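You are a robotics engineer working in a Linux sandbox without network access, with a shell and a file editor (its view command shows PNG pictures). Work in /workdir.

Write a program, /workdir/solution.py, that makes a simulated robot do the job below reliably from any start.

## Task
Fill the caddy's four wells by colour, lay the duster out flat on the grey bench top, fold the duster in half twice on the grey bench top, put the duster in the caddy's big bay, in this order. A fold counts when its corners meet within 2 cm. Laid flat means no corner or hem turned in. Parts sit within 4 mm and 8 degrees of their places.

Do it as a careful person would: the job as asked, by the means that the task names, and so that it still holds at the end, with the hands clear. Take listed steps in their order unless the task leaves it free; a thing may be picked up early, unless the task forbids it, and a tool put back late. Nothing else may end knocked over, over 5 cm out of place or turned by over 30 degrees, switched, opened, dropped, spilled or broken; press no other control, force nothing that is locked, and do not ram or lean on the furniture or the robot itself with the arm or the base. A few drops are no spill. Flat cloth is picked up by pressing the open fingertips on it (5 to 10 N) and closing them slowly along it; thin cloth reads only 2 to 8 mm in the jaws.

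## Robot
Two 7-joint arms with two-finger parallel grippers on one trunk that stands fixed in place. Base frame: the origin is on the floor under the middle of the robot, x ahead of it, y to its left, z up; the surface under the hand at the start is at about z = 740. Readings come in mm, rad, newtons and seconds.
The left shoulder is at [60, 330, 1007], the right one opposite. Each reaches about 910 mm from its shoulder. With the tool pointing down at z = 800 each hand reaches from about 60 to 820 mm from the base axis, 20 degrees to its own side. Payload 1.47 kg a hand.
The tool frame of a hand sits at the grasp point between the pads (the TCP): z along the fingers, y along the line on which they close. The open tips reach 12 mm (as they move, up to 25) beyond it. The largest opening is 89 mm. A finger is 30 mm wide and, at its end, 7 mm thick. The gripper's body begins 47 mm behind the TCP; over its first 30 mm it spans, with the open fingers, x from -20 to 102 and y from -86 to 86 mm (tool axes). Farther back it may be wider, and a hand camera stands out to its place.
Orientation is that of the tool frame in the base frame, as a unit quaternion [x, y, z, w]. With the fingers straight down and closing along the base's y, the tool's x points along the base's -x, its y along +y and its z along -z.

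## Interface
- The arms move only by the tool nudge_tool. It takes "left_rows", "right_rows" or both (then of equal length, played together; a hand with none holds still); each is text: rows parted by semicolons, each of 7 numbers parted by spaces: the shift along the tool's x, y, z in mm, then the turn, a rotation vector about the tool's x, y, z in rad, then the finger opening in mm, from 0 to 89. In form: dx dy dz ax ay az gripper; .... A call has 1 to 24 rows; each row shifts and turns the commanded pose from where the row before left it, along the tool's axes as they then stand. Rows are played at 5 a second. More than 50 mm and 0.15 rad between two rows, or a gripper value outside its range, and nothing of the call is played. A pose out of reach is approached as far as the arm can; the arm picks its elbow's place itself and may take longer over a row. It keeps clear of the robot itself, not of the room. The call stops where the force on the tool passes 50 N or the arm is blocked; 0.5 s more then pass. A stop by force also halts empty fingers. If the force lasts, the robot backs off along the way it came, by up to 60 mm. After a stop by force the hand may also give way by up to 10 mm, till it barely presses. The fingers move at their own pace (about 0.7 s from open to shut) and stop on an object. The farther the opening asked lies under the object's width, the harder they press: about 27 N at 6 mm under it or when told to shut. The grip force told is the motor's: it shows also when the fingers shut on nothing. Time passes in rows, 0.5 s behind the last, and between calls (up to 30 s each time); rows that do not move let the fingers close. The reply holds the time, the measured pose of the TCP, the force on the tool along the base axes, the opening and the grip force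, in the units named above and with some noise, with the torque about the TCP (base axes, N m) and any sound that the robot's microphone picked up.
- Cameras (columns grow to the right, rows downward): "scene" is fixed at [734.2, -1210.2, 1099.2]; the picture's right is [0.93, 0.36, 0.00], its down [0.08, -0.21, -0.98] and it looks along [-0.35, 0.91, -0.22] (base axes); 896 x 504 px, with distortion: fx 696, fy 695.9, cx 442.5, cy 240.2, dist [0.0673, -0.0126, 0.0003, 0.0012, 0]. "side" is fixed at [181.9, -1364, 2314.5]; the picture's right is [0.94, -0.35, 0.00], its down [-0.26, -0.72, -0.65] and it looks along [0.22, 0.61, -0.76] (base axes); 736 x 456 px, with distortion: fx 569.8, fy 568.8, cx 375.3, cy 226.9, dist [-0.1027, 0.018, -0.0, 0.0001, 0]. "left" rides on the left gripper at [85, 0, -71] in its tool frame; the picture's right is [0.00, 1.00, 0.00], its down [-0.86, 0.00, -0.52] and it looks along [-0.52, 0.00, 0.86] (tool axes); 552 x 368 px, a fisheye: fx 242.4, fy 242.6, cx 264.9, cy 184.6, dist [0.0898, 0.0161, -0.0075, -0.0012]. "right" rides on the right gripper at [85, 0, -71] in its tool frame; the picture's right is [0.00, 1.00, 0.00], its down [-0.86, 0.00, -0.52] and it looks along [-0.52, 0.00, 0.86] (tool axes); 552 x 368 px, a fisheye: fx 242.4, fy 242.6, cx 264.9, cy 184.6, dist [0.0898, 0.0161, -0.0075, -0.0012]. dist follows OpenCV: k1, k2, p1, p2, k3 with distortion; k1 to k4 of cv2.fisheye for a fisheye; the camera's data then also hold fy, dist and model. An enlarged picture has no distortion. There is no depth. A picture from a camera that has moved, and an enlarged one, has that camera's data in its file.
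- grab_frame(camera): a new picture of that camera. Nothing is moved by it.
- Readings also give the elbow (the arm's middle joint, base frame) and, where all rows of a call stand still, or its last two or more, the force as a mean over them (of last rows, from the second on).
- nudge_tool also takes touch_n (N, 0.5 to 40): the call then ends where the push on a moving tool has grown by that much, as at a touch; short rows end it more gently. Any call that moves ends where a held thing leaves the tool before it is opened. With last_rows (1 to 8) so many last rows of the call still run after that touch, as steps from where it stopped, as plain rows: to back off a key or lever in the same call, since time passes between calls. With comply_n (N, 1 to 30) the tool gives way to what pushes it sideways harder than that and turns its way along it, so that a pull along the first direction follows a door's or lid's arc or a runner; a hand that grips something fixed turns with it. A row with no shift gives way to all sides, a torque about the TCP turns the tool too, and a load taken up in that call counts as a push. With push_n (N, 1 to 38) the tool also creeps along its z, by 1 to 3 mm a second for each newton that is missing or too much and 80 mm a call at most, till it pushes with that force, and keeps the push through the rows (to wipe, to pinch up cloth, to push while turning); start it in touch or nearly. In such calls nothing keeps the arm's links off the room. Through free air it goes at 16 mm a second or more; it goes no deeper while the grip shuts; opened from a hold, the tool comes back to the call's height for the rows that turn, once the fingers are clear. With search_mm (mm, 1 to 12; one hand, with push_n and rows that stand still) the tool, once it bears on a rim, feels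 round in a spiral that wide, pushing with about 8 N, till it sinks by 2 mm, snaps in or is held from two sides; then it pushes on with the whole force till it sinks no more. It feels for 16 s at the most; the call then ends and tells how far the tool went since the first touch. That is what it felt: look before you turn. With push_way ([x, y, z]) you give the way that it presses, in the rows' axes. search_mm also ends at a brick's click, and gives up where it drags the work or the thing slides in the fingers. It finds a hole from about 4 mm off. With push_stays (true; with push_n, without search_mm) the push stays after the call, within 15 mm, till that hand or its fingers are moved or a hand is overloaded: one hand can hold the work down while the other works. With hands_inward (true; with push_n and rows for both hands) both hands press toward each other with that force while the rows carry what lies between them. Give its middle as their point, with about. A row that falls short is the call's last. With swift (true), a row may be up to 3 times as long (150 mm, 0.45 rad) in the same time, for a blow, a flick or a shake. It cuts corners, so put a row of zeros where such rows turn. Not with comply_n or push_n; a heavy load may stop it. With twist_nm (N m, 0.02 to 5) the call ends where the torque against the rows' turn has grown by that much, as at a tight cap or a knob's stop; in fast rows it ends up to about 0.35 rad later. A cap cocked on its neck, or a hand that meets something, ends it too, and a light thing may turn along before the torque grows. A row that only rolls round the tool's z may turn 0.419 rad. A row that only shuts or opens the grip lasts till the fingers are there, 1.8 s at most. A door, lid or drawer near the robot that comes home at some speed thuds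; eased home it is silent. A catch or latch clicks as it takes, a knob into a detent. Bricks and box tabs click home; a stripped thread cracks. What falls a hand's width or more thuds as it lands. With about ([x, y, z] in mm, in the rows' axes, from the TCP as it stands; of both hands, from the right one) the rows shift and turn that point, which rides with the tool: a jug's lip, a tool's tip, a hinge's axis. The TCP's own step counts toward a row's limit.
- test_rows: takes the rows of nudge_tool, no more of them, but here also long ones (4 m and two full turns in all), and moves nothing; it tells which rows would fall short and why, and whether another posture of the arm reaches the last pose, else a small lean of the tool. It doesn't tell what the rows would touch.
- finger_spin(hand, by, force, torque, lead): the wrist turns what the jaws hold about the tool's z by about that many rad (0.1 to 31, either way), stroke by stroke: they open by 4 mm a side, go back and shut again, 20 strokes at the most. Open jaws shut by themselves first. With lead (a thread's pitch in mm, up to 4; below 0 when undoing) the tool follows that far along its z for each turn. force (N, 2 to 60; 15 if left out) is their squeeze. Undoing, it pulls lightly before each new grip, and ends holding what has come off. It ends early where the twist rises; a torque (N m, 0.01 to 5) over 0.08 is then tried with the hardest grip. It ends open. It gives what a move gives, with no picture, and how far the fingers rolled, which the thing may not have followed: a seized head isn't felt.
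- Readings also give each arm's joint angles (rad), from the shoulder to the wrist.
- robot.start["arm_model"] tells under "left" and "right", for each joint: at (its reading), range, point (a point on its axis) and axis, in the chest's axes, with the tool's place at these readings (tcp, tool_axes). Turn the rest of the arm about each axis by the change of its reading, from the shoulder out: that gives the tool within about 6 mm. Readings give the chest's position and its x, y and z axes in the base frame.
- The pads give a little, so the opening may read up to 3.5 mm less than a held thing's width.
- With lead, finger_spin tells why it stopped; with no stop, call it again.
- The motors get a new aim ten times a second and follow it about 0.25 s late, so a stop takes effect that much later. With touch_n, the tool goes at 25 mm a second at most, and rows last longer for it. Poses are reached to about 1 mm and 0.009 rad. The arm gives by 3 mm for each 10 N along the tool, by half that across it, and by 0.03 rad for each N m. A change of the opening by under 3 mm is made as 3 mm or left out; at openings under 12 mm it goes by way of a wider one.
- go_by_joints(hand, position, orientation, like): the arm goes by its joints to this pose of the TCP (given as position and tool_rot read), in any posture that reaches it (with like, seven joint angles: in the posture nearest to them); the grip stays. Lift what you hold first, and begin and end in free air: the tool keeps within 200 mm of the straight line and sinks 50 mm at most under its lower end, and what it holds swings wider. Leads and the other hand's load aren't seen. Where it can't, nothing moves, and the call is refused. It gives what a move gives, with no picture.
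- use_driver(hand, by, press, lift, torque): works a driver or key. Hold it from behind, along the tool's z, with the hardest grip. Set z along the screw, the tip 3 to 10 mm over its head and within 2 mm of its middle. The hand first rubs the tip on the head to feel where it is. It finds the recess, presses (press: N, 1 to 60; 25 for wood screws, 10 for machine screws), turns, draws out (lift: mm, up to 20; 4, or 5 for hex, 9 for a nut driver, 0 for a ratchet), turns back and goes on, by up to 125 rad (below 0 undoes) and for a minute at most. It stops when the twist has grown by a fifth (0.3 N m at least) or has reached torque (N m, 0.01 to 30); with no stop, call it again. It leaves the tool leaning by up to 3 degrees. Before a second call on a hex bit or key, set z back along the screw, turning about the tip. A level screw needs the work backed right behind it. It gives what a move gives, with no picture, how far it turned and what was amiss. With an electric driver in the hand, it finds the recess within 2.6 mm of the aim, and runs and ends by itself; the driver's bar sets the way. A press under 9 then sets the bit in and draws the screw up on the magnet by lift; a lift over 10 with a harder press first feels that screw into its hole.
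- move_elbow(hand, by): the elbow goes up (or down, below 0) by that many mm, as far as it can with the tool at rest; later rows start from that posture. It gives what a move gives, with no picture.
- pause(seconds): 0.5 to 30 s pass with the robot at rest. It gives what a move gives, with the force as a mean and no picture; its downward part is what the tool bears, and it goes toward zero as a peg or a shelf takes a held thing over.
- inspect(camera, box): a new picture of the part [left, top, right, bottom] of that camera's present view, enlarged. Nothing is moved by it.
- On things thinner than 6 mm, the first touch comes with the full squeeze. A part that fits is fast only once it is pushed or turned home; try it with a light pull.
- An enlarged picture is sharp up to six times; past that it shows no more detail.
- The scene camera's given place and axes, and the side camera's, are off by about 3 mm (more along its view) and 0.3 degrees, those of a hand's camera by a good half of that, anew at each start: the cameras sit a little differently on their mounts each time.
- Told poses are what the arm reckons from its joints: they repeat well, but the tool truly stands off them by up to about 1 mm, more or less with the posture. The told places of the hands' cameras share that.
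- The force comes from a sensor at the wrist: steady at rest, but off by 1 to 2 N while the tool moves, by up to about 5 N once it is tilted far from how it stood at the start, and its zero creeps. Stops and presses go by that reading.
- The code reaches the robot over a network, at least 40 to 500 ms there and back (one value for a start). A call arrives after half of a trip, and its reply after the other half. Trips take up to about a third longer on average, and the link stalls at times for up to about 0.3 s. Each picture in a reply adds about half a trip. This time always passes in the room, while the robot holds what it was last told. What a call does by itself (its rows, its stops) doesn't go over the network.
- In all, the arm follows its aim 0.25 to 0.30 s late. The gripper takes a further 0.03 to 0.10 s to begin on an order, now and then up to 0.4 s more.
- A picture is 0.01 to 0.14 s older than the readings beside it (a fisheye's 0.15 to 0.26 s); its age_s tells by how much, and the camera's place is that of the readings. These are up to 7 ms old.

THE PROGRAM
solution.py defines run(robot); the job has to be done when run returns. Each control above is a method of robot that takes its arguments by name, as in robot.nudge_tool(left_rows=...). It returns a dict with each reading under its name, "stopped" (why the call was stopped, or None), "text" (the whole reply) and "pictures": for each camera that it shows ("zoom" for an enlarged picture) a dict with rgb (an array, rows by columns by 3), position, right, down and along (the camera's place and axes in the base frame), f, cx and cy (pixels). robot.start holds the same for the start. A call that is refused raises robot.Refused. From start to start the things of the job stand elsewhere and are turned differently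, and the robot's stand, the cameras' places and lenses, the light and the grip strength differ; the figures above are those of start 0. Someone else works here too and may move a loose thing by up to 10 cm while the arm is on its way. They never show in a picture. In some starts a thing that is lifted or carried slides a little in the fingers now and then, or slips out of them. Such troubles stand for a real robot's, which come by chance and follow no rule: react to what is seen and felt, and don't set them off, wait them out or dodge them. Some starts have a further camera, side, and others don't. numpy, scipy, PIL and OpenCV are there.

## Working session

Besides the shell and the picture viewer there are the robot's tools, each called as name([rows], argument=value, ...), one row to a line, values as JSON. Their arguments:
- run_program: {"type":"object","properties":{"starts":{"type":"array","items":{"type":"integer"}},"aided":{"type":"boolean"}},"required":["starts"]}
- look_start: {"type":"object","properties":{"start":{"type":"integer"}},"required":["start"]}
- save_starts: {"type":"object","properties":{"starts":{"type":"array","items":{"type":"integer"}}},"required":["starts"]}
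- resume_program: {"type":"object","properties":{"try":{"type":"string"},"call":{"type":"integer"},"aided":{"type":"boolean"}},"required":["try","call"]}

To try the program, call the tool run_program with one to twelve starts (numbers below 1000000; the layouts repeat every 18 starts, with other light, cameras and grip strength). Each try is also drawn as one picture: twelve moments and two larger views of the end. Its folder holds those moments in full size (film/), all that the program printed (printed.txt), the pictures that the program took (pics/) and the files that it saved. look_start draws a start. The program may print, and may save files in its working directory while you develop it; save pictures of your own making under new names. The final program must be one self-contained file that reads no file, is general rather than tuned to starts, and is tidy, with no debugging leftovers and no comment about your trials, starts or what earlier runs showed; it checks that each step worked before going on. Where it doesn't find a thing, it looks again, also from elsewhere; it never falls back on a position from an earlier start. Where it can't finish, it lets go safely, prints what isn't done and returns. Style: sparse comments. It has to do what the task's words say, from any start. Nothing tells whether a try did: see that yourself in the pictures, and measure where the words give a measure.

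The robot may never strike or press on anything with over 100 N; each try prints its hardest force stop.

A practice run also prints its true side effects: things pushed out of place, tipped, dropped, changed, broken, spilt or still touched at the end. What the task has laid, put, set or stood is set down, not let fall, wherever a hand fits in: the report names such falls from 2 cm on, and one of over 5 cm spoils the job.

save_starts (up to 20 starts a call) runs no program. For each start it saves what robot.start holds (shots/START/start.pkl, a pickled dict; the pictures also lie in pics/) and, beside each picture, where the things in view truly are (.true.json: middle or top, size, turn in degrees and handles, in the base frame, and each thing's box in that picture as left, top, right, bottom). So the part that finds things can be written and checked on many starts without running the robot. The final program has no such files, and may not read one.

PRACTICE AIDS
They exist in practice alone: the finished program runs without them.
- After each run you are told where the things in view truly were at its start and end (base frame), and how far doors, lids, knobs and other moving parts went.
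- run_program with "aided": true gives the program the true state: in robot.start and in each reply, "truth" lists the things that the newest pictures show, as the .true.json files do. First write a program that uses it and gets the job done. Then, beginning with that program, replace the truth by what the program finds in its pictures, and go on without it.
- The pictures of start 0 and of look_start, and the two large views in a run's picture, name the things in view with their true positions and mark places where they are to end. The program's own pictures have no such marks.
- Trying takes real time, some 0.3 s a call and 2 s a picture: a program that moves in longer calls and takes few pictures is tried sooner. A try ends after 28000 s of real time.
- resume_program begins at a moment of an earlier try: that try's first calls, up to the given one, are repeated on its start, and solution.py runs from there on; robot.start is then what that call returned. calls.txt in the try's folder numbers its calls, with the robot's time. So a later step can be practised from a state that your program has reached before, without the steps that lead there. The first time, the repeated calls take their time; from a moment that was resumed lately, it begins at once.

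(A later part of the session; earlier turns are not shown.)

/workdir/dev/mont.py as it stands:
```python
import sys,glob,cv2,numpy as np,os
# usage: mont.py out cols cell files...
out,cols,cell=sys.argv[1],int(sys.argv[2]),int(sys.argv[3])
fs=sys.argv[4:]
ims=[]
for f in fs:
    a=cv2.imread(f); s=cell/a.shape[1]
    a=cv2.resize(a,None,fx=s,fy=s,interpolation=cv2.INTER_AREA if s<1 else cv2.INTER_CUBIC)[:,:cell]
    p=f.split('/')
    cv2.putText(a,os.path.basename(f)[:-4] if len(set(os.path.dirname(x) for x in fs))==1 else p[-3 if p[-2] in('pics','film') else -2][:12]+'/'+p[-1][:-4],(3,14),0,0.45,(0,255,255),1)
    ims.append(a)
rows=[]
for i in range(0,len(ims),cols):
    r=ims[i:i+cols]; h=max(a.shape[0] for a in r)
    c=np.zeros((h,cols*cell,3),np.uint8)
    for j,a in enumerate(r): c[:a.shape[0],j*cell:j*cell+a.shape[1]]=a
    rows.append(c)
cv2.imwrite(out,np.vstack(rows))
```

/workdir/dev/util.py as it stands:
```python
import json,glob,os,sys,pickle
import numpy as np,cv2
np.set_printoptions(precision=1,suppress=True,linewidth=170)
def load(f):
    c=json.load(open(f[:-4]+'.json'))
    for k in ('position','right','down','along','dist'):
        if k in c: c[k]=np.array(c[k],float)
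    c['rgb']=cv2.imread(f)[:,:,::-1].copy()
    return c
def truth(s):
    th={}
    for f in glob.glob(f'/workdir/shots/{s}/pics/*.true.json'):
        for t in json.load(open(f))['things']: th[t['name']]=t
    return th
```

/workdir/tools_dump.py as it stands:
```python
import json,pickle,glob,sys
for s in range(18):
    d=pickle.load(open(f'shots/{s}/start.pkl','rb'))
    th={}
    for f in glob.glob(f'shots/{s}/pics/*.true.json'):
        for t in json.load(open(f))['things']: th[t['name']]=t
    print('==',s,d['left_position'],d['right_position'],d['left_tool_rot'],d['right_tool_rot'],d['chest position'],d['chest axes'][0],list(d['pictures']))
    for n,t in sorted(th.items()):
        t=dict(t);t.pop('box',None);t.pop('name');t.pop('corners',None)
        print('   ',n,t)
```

```bash
cd /workdir; cat dev/base.py; cat dev/ex.py; cat dev/e3.py; python3 tools_dump.py 2>&1 | head -80; ls runs/005_start0 runs/005_start0/film
```

```text
import math
import time
import numpy as np
import cv2
from scipy.spatial.transform import Rotation as Rot

HANDS = ('left', 'right')
SIZE = dict(left=(552, 368), right=(552, 368), scene=(896, 504), side=(736, 456))


def vec(*a):
    return np.array(a, float)


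def unit(v):
    v = np.asarray(v, float)
    return v / (np.linalg.norm(v) + 1e-12)


def tool(yaw=0.0, tilt=0.0, roll=0.0):
    """Fingers down, leaning by tilt toward the heading yaw, rolled about their own axis (degrees)."""
    return Rot.from_euler('ZYXZ'[:3], [yaw, -tilt, 180], degrees=True).as_matrix() @ Rot.from_euler('z', roll, degrees=True).as_matrix()


class Bot:
    def __init__(self, robot):
        self.r = robot
        self.last = robot.start
        self.truth = {}
        self.grip = {}
        self.note(robot.start)
        if 'left_position' not in robot.start:
            self.note(robot.pause(seconds=0.5))
        for h in HANDS:
            w = self.last[h + '_width']
            self.grip[h] = 0 if self.last[h + '_grip_force'] > 5 else min(89, round(w))

    def note(self, r):
        if 'left_position' in r:
            self.last = r
        for t in r.get('truth', []):
            self.truth[t['name']] = t
        return r

    def pose(self, h):
        return np.array(self.last[h + '_position'], float), Rot.from_quat(self.last[h + '_tool_rot']).as_matrix()

    def rows(self, h, path):
        p, R = self.pose(h)
        out = []
        for q, Q, g in path:
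            out.append(' '.join('%.2f' % v for v in R.T @ (q - p)) + ' ' + ' '.join('%.4f' % v for v in Rot.from_matrix(R.T @ Q).as_rotvec()) + ' %.1f' % g)
            p, R = q, Q
        return ';'.join(out)

    def play(self, paths, **kw):
        n = len(next(iter(paths.values())))
        for i in range(0, n, 24):
            r = self.note(self.r.nudge_tool(**{h + '_rows': self.rows(h, p[i:i + 24]) for h, p in paths.items()}, **kw))
            for h, p in paths.items():
                self.grip[h] = p[i:i + 24][-1][2]
            if r['stopped']:
                print('stopped:', r['stopped'])
                break
        return r

    def go(self, step=35.0, turn=0.13, **kw):
        legs = {h: kw.pop(h) for h in HANDS if h in kw}
        legs = {h: (l if isinstance(l, list) else [l]) for h, l in legs.items()}
        cur = {h: self.pose(h) + (self.grip[h],) for h in legs}
        paths = {h: [] for h in legs}
        for k in range(len(next(iter(legs.values())))):
            nxt, n = {}, 1
            for h in legs:
                w = tuple(legs[h][k]) + (None, None)
                nxt[h] = tuple(c if v is None else v for v, c in zip(w[:3], cur[h]))
                nxt[h] = (np.array(nxt[h][0], float),) + nxt[h][1:]
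                n = max(n, math.ceil(np.linalg.norm(nxt[h][0] - cur[h][0]) / step),
                        math.ceil(Rot.from_matrix(cur[h][1].T @ nxt[h][1]).magnitude() / turn))
            for h in legs:
                rv = Rot.from_matrix(cur[h][1].T @ nxt[h][1]).as_rotvec()
                for i in range(1, n + 1):
                    paths[h].append((cur[h][0] + (nxt[h][0] - cur[h][0]) * i / n, cur[h][1] @ Rot.from_rotvec(rv * i / n).as_matrix(), nxt[h][2]))
            cur = nxt
        return self.play(paths, **kw)

    def joints(self, h, p, R, like=None):
        kw = {} if like is None else {'like': [float(v) for v in like]}
        return self.note(self.r.go_by_joints(hand=h, position=[float(v) for v in p], orientation=[float(v) for v in Rot.from_matrix(R).as_quat()], **kw))

    def pic(self, cam):
        return self.note(self.r.grab_frame(camera=cam))['pictures'][cam]

    def zoom(self, cam, box):
        return self.note(self.r.inspect(camera=cam, box=[int(round(min(max(v, 0), m))) for v, m in zip(box, SIZE[cam] * 2)]))['pictures']['zoom']

    def show(self, h, tag=''):
        l = self.last
        print(tag, 't', l['time'], h, l[h + '_position'], 'F', l[h + '_contact_force'], 'w', l[h + '_width'], 'g', l[h + '_grip_force'], 'q', l[h + '_joint angles'], 'wall %.0f' % (time.time() - T0))

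    def cloth(self, tag=''):
        d = self.truth.get('duster')
        if d:
            print(tag, 'cloth', d['own_corners'], d['lies_open'], d['top_z'])


def project(c, P):
    P = np.atleast_2d(np.asarray(P, float)) - c['position']
    x, y, z = P @ c['right'], P @ c['down'], P @ c['along']
    model = c.get('model')
    if model == 'fisheye':
        r = np.hypot(x, y) + 1e-9
        t = np.arctan2(r, z)
        k = c['dist']
        s = t * (1 + k[0] * t ** 2 + k[1] * t ** 4 + k[2] * t ** 6 + k[3] * t ** 8) / r
        u, v = x * s, y * s
    else:
        z = np.maximum(z, 1e-6)
        u, v = x / z, y / z
        if model == 'radial':
            k1, k2, p1, p2, k3 = c['dist']
            r2 = np.minimum(u * u + v * v, 1.5)
            s = 1 + k1 * r2 + k2 * r2 ** 2 + k3 * r2 ** 3
            u, v = u * s + 2 * p1 * u * v + p2 * (r2 + 2 * u * u), v * s + p1 * (r2 + 2 * v * v) + 2 * p2 * u * v
    return np.stack([c['f'] * u + c['cx'], c.get('fy', c['f']) * v + c['cy']], 1)


def box_at(c, P, size):
    u = project(c, P)[0]
    s = c['f'] * size / np.linalg.norm(np.asarray(P) - c['position']) / 2
    return [u[0] - s, u[1] - s, u[0] + s, u[1] + s]


T0 = time.time()


def head(d):
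    return math.degrees(math.atan2(d[1], d[0]))


def near_yaw(a, ref=0, period=180):
    return (a - ref + period / 2) % period - period / 2 + ref


def pinch(b, h, p, R, w=36, force=7, rate=4):
    b.go(**{h: [(vec(p[0], p[1], 830), R, w), (vec(p[0], p[1], 774), R, w)]})
    b.go(**{h: (vec(p[0], p[1], 750), R, w)}, step=4, touch_n=4)
    b.show(h, 'touch')
    gs = [w, w] + list(np.arange(w - rate, 0, -rate)) + [0, 0]
    b.note(b.r.nudge_tool(**{h + '_rows': ';'.join('0 0 0 0 0 0 %d' % g for g in gs)}, push_n=force))
    b.grip[h] = 0
    b.show(h, 'pinch')


def top_view(b, h, c, size=520, z=1010):
    b.go(**{h: (vec(c[0] - 80, c[1], z), tool(0, 31), 89)})
    cam = dict(b.r.start['pictures'].get(h) or CAM)
    p, R = b.pose(h)
    cam.update(position=p + R @ vec(85, 0, -71), right=R[:, 1], down=R @ vec(-0.856, 0, -0.517), along=R @ vec(-0.517, 0, 0.856))
    return b.zoom(h, box_at(cam, [c[0], c[1], 740], size * 0.85))


def hand_zoom(b, h, P, size):
    cam = dict(CAM)
    p, R = b.pose(h)
    cam.update(position=p + R @ vec(85, 0, -71), right=R[:, 1], down=R @ vec(-0.856, 0, -0.517), along=R @ vec(-0.517, 0, 0.856))
    return b.zoom(h, box_at(cam, P, size))


CAM = dict(f=242.4, fy=242.6, cx=264.9, cy=184.6, dist=[0.0898, 0.0161, -0.0075, -0.0012], model='fisheye')
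SC0 = dict(position=vec(734.2, -1210.2, 1099.2), right=vec(0.9346, 0.3557, 0), down=vec(0.0788, -0.207, -0.9752), along=vec(-0.3469, 0.9114, -0.2215), f=696, cx=442.5, cy=240.2)
def run(robot):
    b = Bot(robot)
    sc = robot.start['pictures']['scene']
    c = vec(*b.truth["caddy's big bay"]['top']) + vec(130, 0, 26)
    for n in ('polish jar', 'swab tube', 'dust brush', 'screen spray'):
        b.zoom('scene', box_at(sc, b.truth[n]['centre'], 140))
    R = tool(0, 31)
    b.joints('left', vec(400, 330, 1050), tool(0, 20))
    b.joints('right', c + vec(-37, 0, 130), R); b.show('right')
    hand_zoom(b, 'right', c, 220)
    b.pic('right')
    for w in (60, 40, 20, 0):
        b.go(right=(None, None, w)); b.show('right')
        b.zoom('right', [135, 140, 395, 368])
    b.go(right=(vec(560, c[1] - 100, 950), tool(90), 40))
    b.zoom('scene', box_at(sc, vec(560, c[1] - 100, 1020), 330))
    b.go(right=(vec(560, c[1] - 100, 950), tool(0), 40))
    b.zoom('scene', box_at(sc, vec(560, c[1] - 100, 1020), 330))
    b.show('right')
== 0 [389.8, 35.6, 1048.7] [469.0, -436.4, 996.2] [0.0, 1.0, 0.0, 0.0] [0.0, 1.0, 0.0, 0.0] [0.1, -0.2, 1006.9] [1.0, -0.0002, 0.0] ['scene', 'right', 'left', 'side']
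    caddy's big bay {'top': [488.0, -375.0, 744.0], 'size': [194.0, 191.0], 'yaw': -90.0}
    cleaning caddy {'centre': [520.0, -375.0, 755.0], 'size': [200.0, 260.0, 30.0], 'yaw': -90.0, 'tilt': 0, 'foot_top_z': [740.0, 770.0]}
    dust brush {'centre': [317.0, -123.0, 790.0], 'size': [20.0, 20.0, 100.0], 'yaw': -99.0, 'tilt': 0, 'foot_top_z': [740.0, 840.0]}
    duster {'centre': [518.0, 184.0, 758.0], 'top_z': 799.0, 'own_corners': [[518.0, 269.0, 756.0], [561.0, 202.0, 741.0], [414.0, 86.0, 741.0], [501.0, 249.0, 751.0]], 'lies_open': 0.25}
    grey bench top {'top': [635.0, -30.0, 740.0], 'size': [1180.0, 680.0], 'yaw': -90.0}
    polish jar {'centre': [344.0, -540.0, 768.0], 'size': [45.0, 45.0, 57.0], 'yaw': 64.0, 'tilt': 0, 'foot_top_z': [740.0, 797.0]}
    scrap tray {'centre': [475.0, -748.0, 752.0], 'size': [150.0, 140.0, 20.0], 'yaw': 0.0, 'tilt': 0, 'foot_top_z': [742.0, 762.0]}
    screen spray {'centre': [337.0, -456.0, 800.0], 'size': [34.0, 34.0, 120.0], 'yaw': 122.0, 'tilt': 0, 'foot_top_z': [740.0, 860.0]}
    swab tube {'centre': [368.0, -121.0, 789.0], 'size': [27.0, 27.0, 98.0], 'yaw': -180.0, 'tilt': 0, 'foot_top_z': [740.0, 838.0]}
== 1 [413.0, 209.0, 1037.1] [457.1, -72.0, 1000.6] [0.0, 1.0, 0.001, 0.0] [0.0, 1.0, 0.001, 0.001] [0.0, -0.1, 1007.0] [1.0, -0.0002, 0.0] ['scene', 'right', 'left', 'side']
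    caddy's big bay {'top': [538.0, -175.0, 744.0], 'size': [194.0, 191.0], 'yaw': -90.0}
    cleaning caddy {'centre': [570.0, -175.0, 755.0], 'size': [200.0, 260.0, 30.0], 'yaw': -90.0, 'tilt': 0, 'foot_top_z': [740.0, 770.0]}
    dust brush {'centre': [388.0, 96.0, 790.0], 'size': [20.0, 20.0, 100.0], 'yaw': -101.0, 'tilt': 0, 'foot_top_z': [740.0, 840.0]}
    duster {'centre': [506.0, 381.0, 758.0], 'top_z': 797.0, 'own_corners': [[535.0, 467.0, 741.0], [573.0, 402.0, 748.0], [392.0, 319.0, 741.0], [487.0, 444.0, 741.0]], 'lies_open': 0.24}
    grey bench top {'top': [685.0, 170.0, 740.0], 'size': [1180.0, 680.0], 'yaw': -90.0}
    polish jar {'centre': [462.0, -364.0, 768.0], 'size': [45.0, 45.0, 57.0], 'yaw': -142.0, 'tilt': 0, 'foot_top_z': [740.0, 797.0]}
    screen spray {'centre': [566.0, 109.0, 800.0], 'size': [34.0, 34.0, 120.0], 'yaw': -114.0, 'tilt': 0, 'foot_top_z': [740.0, 860.0]}
    swab tube {'centre': [375.0, -103.0, 789.0], 'size': [27.0, 27.0, 98.0], 'yaw': 167.0, 'tilt': 0, 'foot_top_z': [740.0, 838.0]}
== 2 [428.7, 175.5, 1078.6] [448.4, -115.1, 1007.1] [0.0, 1.0, 0.0, 0.001] [0.0, 1.0, 0.0, 0.0] [-0.1, -0.0, 1007.1] [1.0, -0.0002, 0.0] ['scene', 'right', 'left', 'side']
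    caddy's big bay {'top': [488.0, -225.0, 744.0], 'size': [194.0, 191.0], 'yaw': -90.0}
    cleaning caddy {'centre': [520.0, -225.0, 755.0], 'size': [200.0, 260.0, 30.0], 'yaw': -90.0, 'tilt': 0, 'foot_top_z': [740.0, 770.0]}
    dust brush {'centre': [448.0, -37.0, 790.0], 'size': [20.0, 20.0, 100.0], 'yaw': -114.0, 'tilt': 0, 'foot_top_z': [740.0, 840.0]}
    duster {'centre': [443.0, 373.0, 760.0], 'top_z': 800.0, 'own_corners': [[432.0, 479.0, 741.0], [487.0, 405.0, 748.0], [377.0, 259.0, 741.0], [414.0, 422.0, 743.0]], 'lies_open': 0.24}
    grey bench top {'top': [635.0, 120.0, 740.0], 'size': [1180.0, 680.0], 'yaw': -90.0}
    polish jar {'centre': [354.0, 47.0, 768.0], 'size': [45.0, 45.0, 57.0], 'yaw': 89.0, 'tilt': 0, 'foot_top_z': [740.0, 797.0]}
    screen spray {'centre': [371.0, -402.0, 800.0], 'size': [34.0, 34.0, 120.0], 'yaw': -107.0, 'tilt': 0, 'foot_top_z': [740.0, 860.0]}
    swab tube {'centre': [371.0, -26.0, 789.0], 'size': [27.0, 27.0, 98.0], 'yaw': 13.0, 'tilt': 0, 'foot_top_z': [740.0, 838.0]}
== 3 [439.4, 145.4, 1012.6] [377.7, -266.7, 1088.6] [0.001, 1.0, 0.0, 0.0] [0.001, 1.0, 0.0, 0.0] [-0.1, -0.1, 1007.0] [1.0, -0.0002, 0.0] ['scene', 'right', 'left', 'side']
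    caddy's big bay {'top': [588.0, -325.0, 744.0], 'size': [194.0, 191.0], 'yaw': -90.0}
    cleaning caddy {'centre': [620.0, -325.0, 755.0], 'size': [200.0, 260.0, 30.0], 'yaw': -90.0, 'tilt': 0, 'foot_top_z': [740.0, 770.0]}
    dust brush {'centre': [439.0, -160.0, 790.0], 'size': [20.0, 20.0, 100.0], 'yaw': -111.0, 'tilt': 0, 'foot_top_z': [740.0, 840.0]}
    duster {'centre': [620.0, 327.0, 763.0], 'top_z': 813.0, 'own_corners': [[626.0, 426.0, 746.0], [672.0, 351.0, 743.0], [528.0, 239.0, 741.0], [592.0, 375.0, 781.0]], 'lies_open': 0.17}
    grey bench top {'top': [735.0, 20.0, 740.0], 'size': [1180.0, 680.0], 'yaw': -90.0}
    polish jar {'centre': [446.0, -286.0, 768.0], 'size': [45.0, 45.0, 57.0], 'yaw': -95.0, 'tilt': 0, 'foot_top_z': [740.0, 797.0]}
    screen spray {'centre': [540.0, -475.0, 800.0], 'size': [34.0, 34.0, 120.0], 'yaw': -111.0, 'tilt': 0, 'foot_top_z': [740.0, 860.0]}
    swab tube {'centre': [541.0, -168.0, 789.0], 'size': [27.0, 27.0, 98.0], 'yaw': 96.0, 'tilt': 0, 'foot_top_z': [740.0, 838.0]}
== 4 [477.9, 165.3, 982.2] [434.9, -159.5, 1051.1] [0.0, 1.0, 0.0, 0.0] [0.001, 1.0, 0.0, 0.001] [0.1, -0.1, 1007.1] [1.0, -0.0002, 0.0] ['scene', 'right', 'left', 'side']
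    caddy's big bay {'top': [588.0, -275.0, 744.0], 'size': [194.0, 191.0], 'yaw': -90.0}
    cleaning caddy {'centre': [620.0, -275.0, 755.0], 'size': [200.0, 260.0, 30.0], 'yaw': -90.0, 'tilt': 0, 'foot_top_z': [740.0, 770.0]}
    dust brush {'centre': [576.0, -69.0, 790.0], 'size': [20.0, 20.0, 100.0], 'yaw': -128.0, 'tilt': 0, 'foot_top_z': [740.0, 840.0]}
    duster {'centre': [532.0, 388.0, 763.0], 'top_z': 814.0, 'own_corners': [[545.0, 486.0, 741.0], [590.0, 412.0, 742.0], [426.0, 300.0, 741.0], [521.0, 433.0, 797.0]], 'lies_open': 0.18}
    grey bench top {'top': [735.0, 70.0, 740.0], 'size': [1180.0, 680.0], 'yaw': -90.0}
    polish jar {'centre': [436.0, -18.0, 768.0], 'size': [45.0, 45.0, 57.0], 'yaw': -1.0, 'tilt': 0, 'foot_top_z': [740.0, 797.0]}
    screen spray {'centre': [446.0, -302.0, 800.0], 'size': [34.0, 34.0, 120.0], 'yaw': 163.0, 'tilt': 0, 'foot_top_z': [740.0, 860.0]}
    swab tube {'centre': [599.0, -120.0, 789.0], 'size': [27.0, 27.0, 98.0], 'yaw': -100.0, 'tilt': 0, 'foot_top_z': [740.0, 838.0]}
== 5 [438.4, 146.8, 1032.5] [473.3, -247.1, 1016.1] [0.0, 1.0, 0.0, 0.0] [-0.001, 1.0, 0.0, 0.0] [0.0, -0.0, 1006.9] [1.0, 0.0, 0.0] ['scene', 'right', 'left', 'side']
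    caddy's big bay {'top': [589.0, -225.0, 744.0], 'size': [194.0, 191.0], 'yaw': -90.0}
    cleaning caddy {'centre': [620.0, -225.0, 755.0], 'size': [200.0, 260.0, 30.0], 'yaw': -90.0, 'tilt': 0, 'foot_top_z': [740.0, 770.0]}
    dust brush {'centre': [455.0, -135.0, 790.0], 'size': [20.0, 20.0, 100.0], 'yaw': -103.0, 'tilt': 0, 'foot_top_z': [740.0, 840.0]}
    duster {'centre': [590.0, 300.0, 760.0], 'top_z': 802.0, 'own_corners': [[593.0, 408.0, 741.0], [645.0, 334.0, 745.0], [521.0, 185.0, 741.0], [557.0, 359.0, 742.0]], 'lies_open': 0.25}
    grey bench top {'top': [735.0, 120.0, 740.0], 'size': [1180.0, 680.0], 'yaw': -90.0}
    polish jar {'centre': [532.0, -22.0, 768.0], 'size': [45.0, 45.0, 57.0], 'yaw': 9.0, 'tilt': 0, 'foot_top_z': [740.0, 797.0]}
    screen spray {'centre': [431.0, -284.0, 800.0], 'size': [34.0, 34.0, 120.0], 'yaw': -145.0, 'tilt': 0, 'foot_top_z': [740.0, 860.0]}
    swab tube {'centre': [548.0, -404.0, 789.0], 'size': [27.0, 27.0, 98.0], 'yaw': -22.0, 'tilt': 0, 'foot_top_z': [740.0, 838.0]}
== 6 [418.6, 196.2, 1089.2] [422.0, -189.8, 1055.6] [0.0, 1.0, -0.001, -0.001] [0.0, 1.0, 0.0, 0.001] [-0.1, 0.1, 1006.9] [1.0, -0.0002, 0.0] ['scene', 'right', 'left', 'side']
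    caddy's big bay {'top': [688.0, -275.0, 744.0], 'size': [194.0, 191.0], 'yaw': -90.0}
    dust brush {'centre': [637.0, -53.0, 790.0], 'size': [20.0, 20.0, 100.0], 'yaw': -124.0, 'tilt': 0, 'foot_top_z': [740.0, 840.0]}
    duster {'centre': [666.0, 370.0, 761.0], 'top_z': 808.0, 'own_corners': [[684.0, 479.0, 748.0], [723.0, 392.0, 744.0], [567.0, 286.0, 741.0], [638.0, 406.0, 786.0]], 'lies_open': 0.18}
    grey bench top {'top': [835.0, 70.0, 740.0], 'size': [1180.0, 680.0], 'yaw': -90.0}
    polish jar {'centre': [535.0, -364.0, 768.0], 'size': [45.0, 45.0, 57.0], 'yaw': -99.0, 'tilt': 0, 'foot_top_z': [740.0, 797.0]}
    screen spray {'centre': [516.0, -205.0, 800.0], 'size': [34.0, 34.0, 120.0], 'yaw': -105.0, 'tilt': 0, 'foot_top_z': [740.0, 860.0]}
    swab tube {'centre': [574.0, -26.0, 789.0], 'size': [27.0, 27.0, 98.0], 'yaw': -76.0, 'tilt': 0, 'foot_top_z': [740.0, 838.0]}
== 7 [489.0, 214.6, 992.1] [440.2, -144.4, 1024.0] [0.0, 1.0, 0.0, -0.001] [0.0, 1.0, 0.0, 0.0] [-0.1, 0.0, 1007.1] [1.0, -0.0002, 0.0] ['scene', 'right', 'left', 'side']
    caddy's big bay {'top': [688.0, -225.0, 744.0], 'size': [194.0, 191.0], 'yaw': -90.0}
    cleaning caddy {'centre': [720.0, -225.0, 755.0], 'size': [200.0, 260.0, 30.0], 'yaw': -90.0, 'tilt': 0, 'foot_top_z': [740.0, 770.0]}
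    dust brush {'centre': [552.0, -155.0, 790.0], 'size': [20.0, 20.0, 100.0], 'yaw': -71.0, 'tilt': 0, 'foot_top_z': [740.0, 840.0]}
    duster {'centre': [699.0, 365.0, 761.0], 'top_z': 804.0, 'own_corners': [[726.0, 457.0, 741.0], [766.0, 386.0, 745.0], [592.0, 283.0, 741.0], [672.0, 417.0, 741.0]], 'lies_open': 0.23}
    grey bench top {'top': [835.0, 120.0, 740.0], 'size': [1180.0, 680.0], 'yaw': -90.0}
    polish jar {'centre': [645.0, -368.0, 768.0], 'size': [45.0, 45.0, 57.0], 'yaw': -102.0, 'tilt': 0, 'foot_top_z': [740.0, 797.0]}
    screen spray {'centre': [628.0, 29.0, 800.0], 'size': [34.0, 34.0, 120.0], 'yaw': 25.0, 'tilt': 0, 'foot_top_z': [740.0, 860.0]}
    swab tube {'centre': [576.0, -433.0, 789.0], 'size': [27.0, 27.0, 98.0], 'yaw': 50.0, 'tilt': 0, 'foot_top_z': [740.0, 838.0]}
== 8 [411.5, 307.0, 1037.8] [445.8, -123.3, 1039.4] [-0.001, 1.0, -0.001, 0.0] [0.001, 1.0, 0.001, 0.0] [0.1, 0.0, 1007.0] [1.0, -0.0002, 0.0] ['scene', 'right', 'left', 'side']
    caddy's big bay {'top': [588.0, -175.0, 744.0], 'size': [194.0, 191.0], 'yaw': -90.0}
    cleaning caddy {'centre': [620.0, -175.0, 755.0], 'size': [200.0, 260.0, 30.0], 'yaw': -90.0, 'tilt': 0, 'foot_top_z': [740.0, 770.0]}
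    dust brush {'centre': [427.0, -100.0, 790.0], 'size': [20.0, 20.0, 100.0], 'yaw': -77.0, 'tilt': 0, 'foot_top_z': [740.0, 840.0]}
    duster {'centre': [623.0, 407.0, 763.0], 'top_z': 806.0, 'own_corners': [[648.0, 505.0, 745.0], [681.0, 422.0, 743.0], [524.0, 328.0, 741.0], [613.0, 468.0, 742.0]], 'lies_open': 0.23}
    grey bench top {'top': [735.0, 170.0, 740.0], 'size': [1180.0, 680.0], 'yaw': -90.0}
    polish jar {'centre': [513.0, 111.0, 768.0], 'size': [45.0, 45.0, 57.0], 'yaw': -4.0, 'tilt': 0, 'foot_top_z': [740.0, 797.0]}
    screen spray {'centre': [492.0, -357.0, 800.0], 'size': [34.0, 34.0, 120.0], 'yaw': 153.0, 'tilt': 0, 'foot_top_z': [740.0, 860.0]}
runs/005_start0:
calls.txt
film
film.png
pics
printed.txt
solution.py

runs/005_start0/film:
00_23s.png
01_29s.png
02_29s.png
03_39s.png
04_48s.png
05_54s.png
06_54s.png
07_61s.png
08_69s.png
09_76s.png
10_76s.png
11_76s.png
```

View /workdir/start0/pics/000_scene.png

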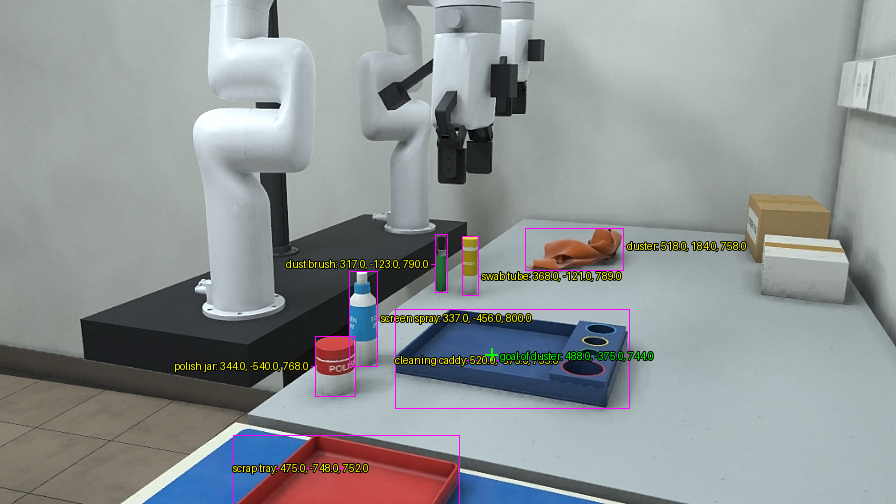

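View /workdir/start0/pics/000_left.png

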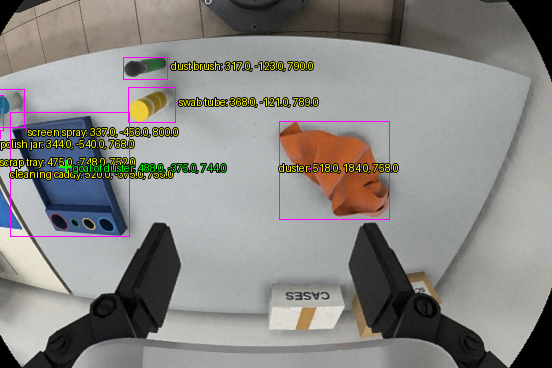

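```bash
cd /workdir; cat runs/005_start0/printed.txt | cut -c1-250; ls runs/005_start0/pics/*.png runs/004_start0/pics/*.png; sed -n '/^def run/,$p' runs/005_start0/solution.py; python3 dev/mont.py v/a.png 4 400 $(ls runs/005_start0/pics/*zoom*.png)
```

```text
 cloth [[449.0, 190.0, 1141.0], [481.0, 156.0, 924.0], [532.0, 211.0, 798.0], [447.0, 217.0, 900.0]] 0.12 1168.0
 cloth [[451.0, 212.0, 1140.0], [453.0, 165.0, 924.0], [531.0, 168.0, 798.0], [467.0, 234.0, 900.0]] 0.12 1168.0
 cloth [[465.0, 231.0, 1141.0], [436.0, 194.0, 926.0], [498.0, 144.0, 799.0], [494.0, 234.0, 901.0]] 0.13 1168.0
 cloth [[490.0, 235.0, 1142.0], [445.0, 225.0, 925.0], [455.0, 151.0, 798.0], [515.0, 213.0, 900.0]] 0.12 1167.0
 t 70.4 left [560.6, 430.0, 789.1] F [-0.1, 0.1, -0.1] w 3.0 g 8.1 q [-0.368, 0.405, 0.176, 2.072, -0.11, 0.677, -1.517] wall 140
 cloth [[542.0, 462.0, 741.0], [533.0, 262.0, 742.0], [575.0, 70.0, 744.0], [598.0, 182.0, 743.0]] 0.42 770.0
runs/004_start0/pics/021_left.png
runs/004_start0/pics/026_zoom.png
runs/004_start0/pics/032_zoom.png
runs/005_start0/pics/038_zoom.png
runs/005_start0/pics/040_zoom.png
runs/005_start0/pics/043_zoom.png
runs/005_start0/pics/045_zoom.png
runs/005_start0/pics/052_zoom.png
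runs/005_start0/pics/053_zoom.png
def run(robot):
    b = Bot(robot)
    for a in (45, 0, -45, -90):
        b.go(left=(vec(480, 200, 1180), tool(a)))
        b.zoom('scene', [470, 0, 670, 260]); b.cloth()
    b.go(left=[(vec(560, 30, 1150), tool(-45)), (vec(560, 60, 1060),), (vec(560, 430, 790), tool(-80))], step=30); b.show('left')
    b.go(left=[(None, None, 60), (vec(560, 430, 900),)])
    top_view(b, 'left', (560, 220)); b.cloth()
    b.zoom('scene', box_at(SC0, [560, 220, 760], 400))
```

View /workdir/v/a.png

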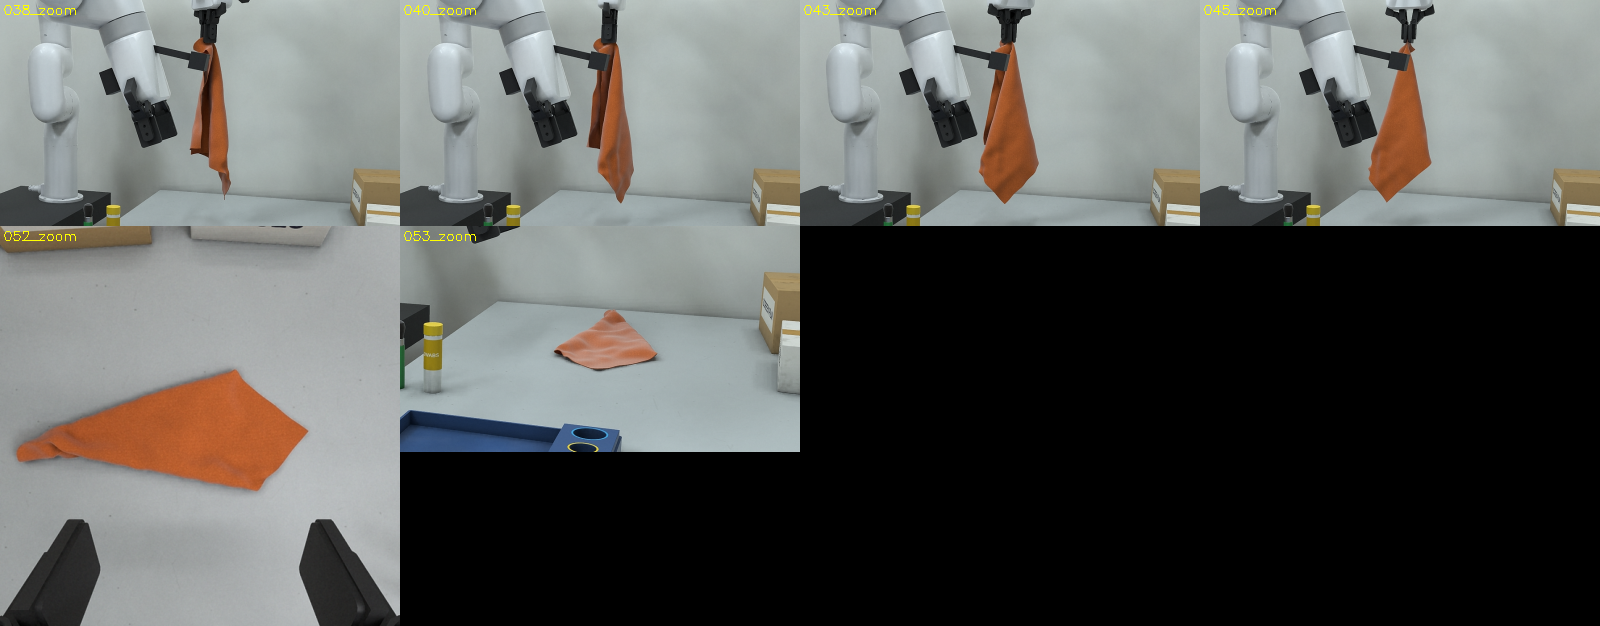

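```bash
cd /workdir/dev; python3 -c "
from util import *
for s in range(18):
    t=truth(s); b=t['grey bench top']['top']
    it=[t[n]['centre'] for n in ('polish jar','dust brush','swab tube','screen spray') if n in t]
    print(s,b[:2],'F',b[0]-340,'yc',b[1]-245,'max item y',max(c[1] for c in it),'duster',t['duster']['centre'][:2])
"; python3 mont.py ../v/a.png 6 270 $(for s in 0 1 2 3 4 5 6 7 8 9 10 11 12 13 14 15 16 17; do ls ../shots/$s/pics/*left.png; done)
```

```text
0 [635.0, -30.0] F 295.0 yc -275.0 max item y -121.0 duster [518.0, 184.0]
1 [685.0, 170.0] F 345.0 yc -75.0 max item y 109.0 duster [506.0, 381.0]
2 [635.0, 120.0] F 295.0 yc -125.0 max item y 47.0 duster [443.0, 373.0]
3 [735.0, 20.0] F 395.0 yc -225.0 max item y -160.0 duster [620.0, 327.0]
4 [735.0, 70.0] F 395.0 yc -175.0 max item y -18.0 duster [532.0, 388.0]
5 [735.0, 120.0] F 395.0 yc -125.0 max item y -22.0 duster [590.0, 300.0]
6 [835.0, 70.0] F 495.0 yc -175.0 max item y -26.0 duster [666.0, 370.0]
7 [835.0, 120.0] F 495.0 yc -125.0 max item y 29.0 duster [699.0, 365.0]
8 [735.0, 170.0] F 395.0 yc -75.0 max item y 111.0 duster [623.0, 407.0]
9 [735.0, 20.0] F 395.0 yc -225.0 max item y -116.0 duster [614.0, 326.0]
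10 [785.0, -30.0] F 445.0 yc -275.0 max item y -124.0 duster [594.0, 250.0]
11 [785.0, -30.0] F 445.0 yc -275.0 max item y -188.0 duster [584.0, 215.0]
12 [635.0, -30.0] F 295.0 yc -275.0 max item y -211.0 duster [422.0, 200.0]
13 [835.0, -30.0] F 495.0 yc -275.0 max item y -117.0 duster [706.0, 189.0]
14 [785.0, 170.0] F 445.0 yc -75.0 max item y 117.0 duster [623.0, 455.0]
15 [785.0, 20.0] F 445.0 yc -225.0 max item y -101.0 duster [681.0, 301.0]
16 [635.0, 20.0] F 295.0 yc -225.0 max item y -51.0 duster [421.0, 231.0]
17 [735.0, 70.0] F 395.0 yc -175.0 max item y 6.0 duster [565.0, 372.0]
```

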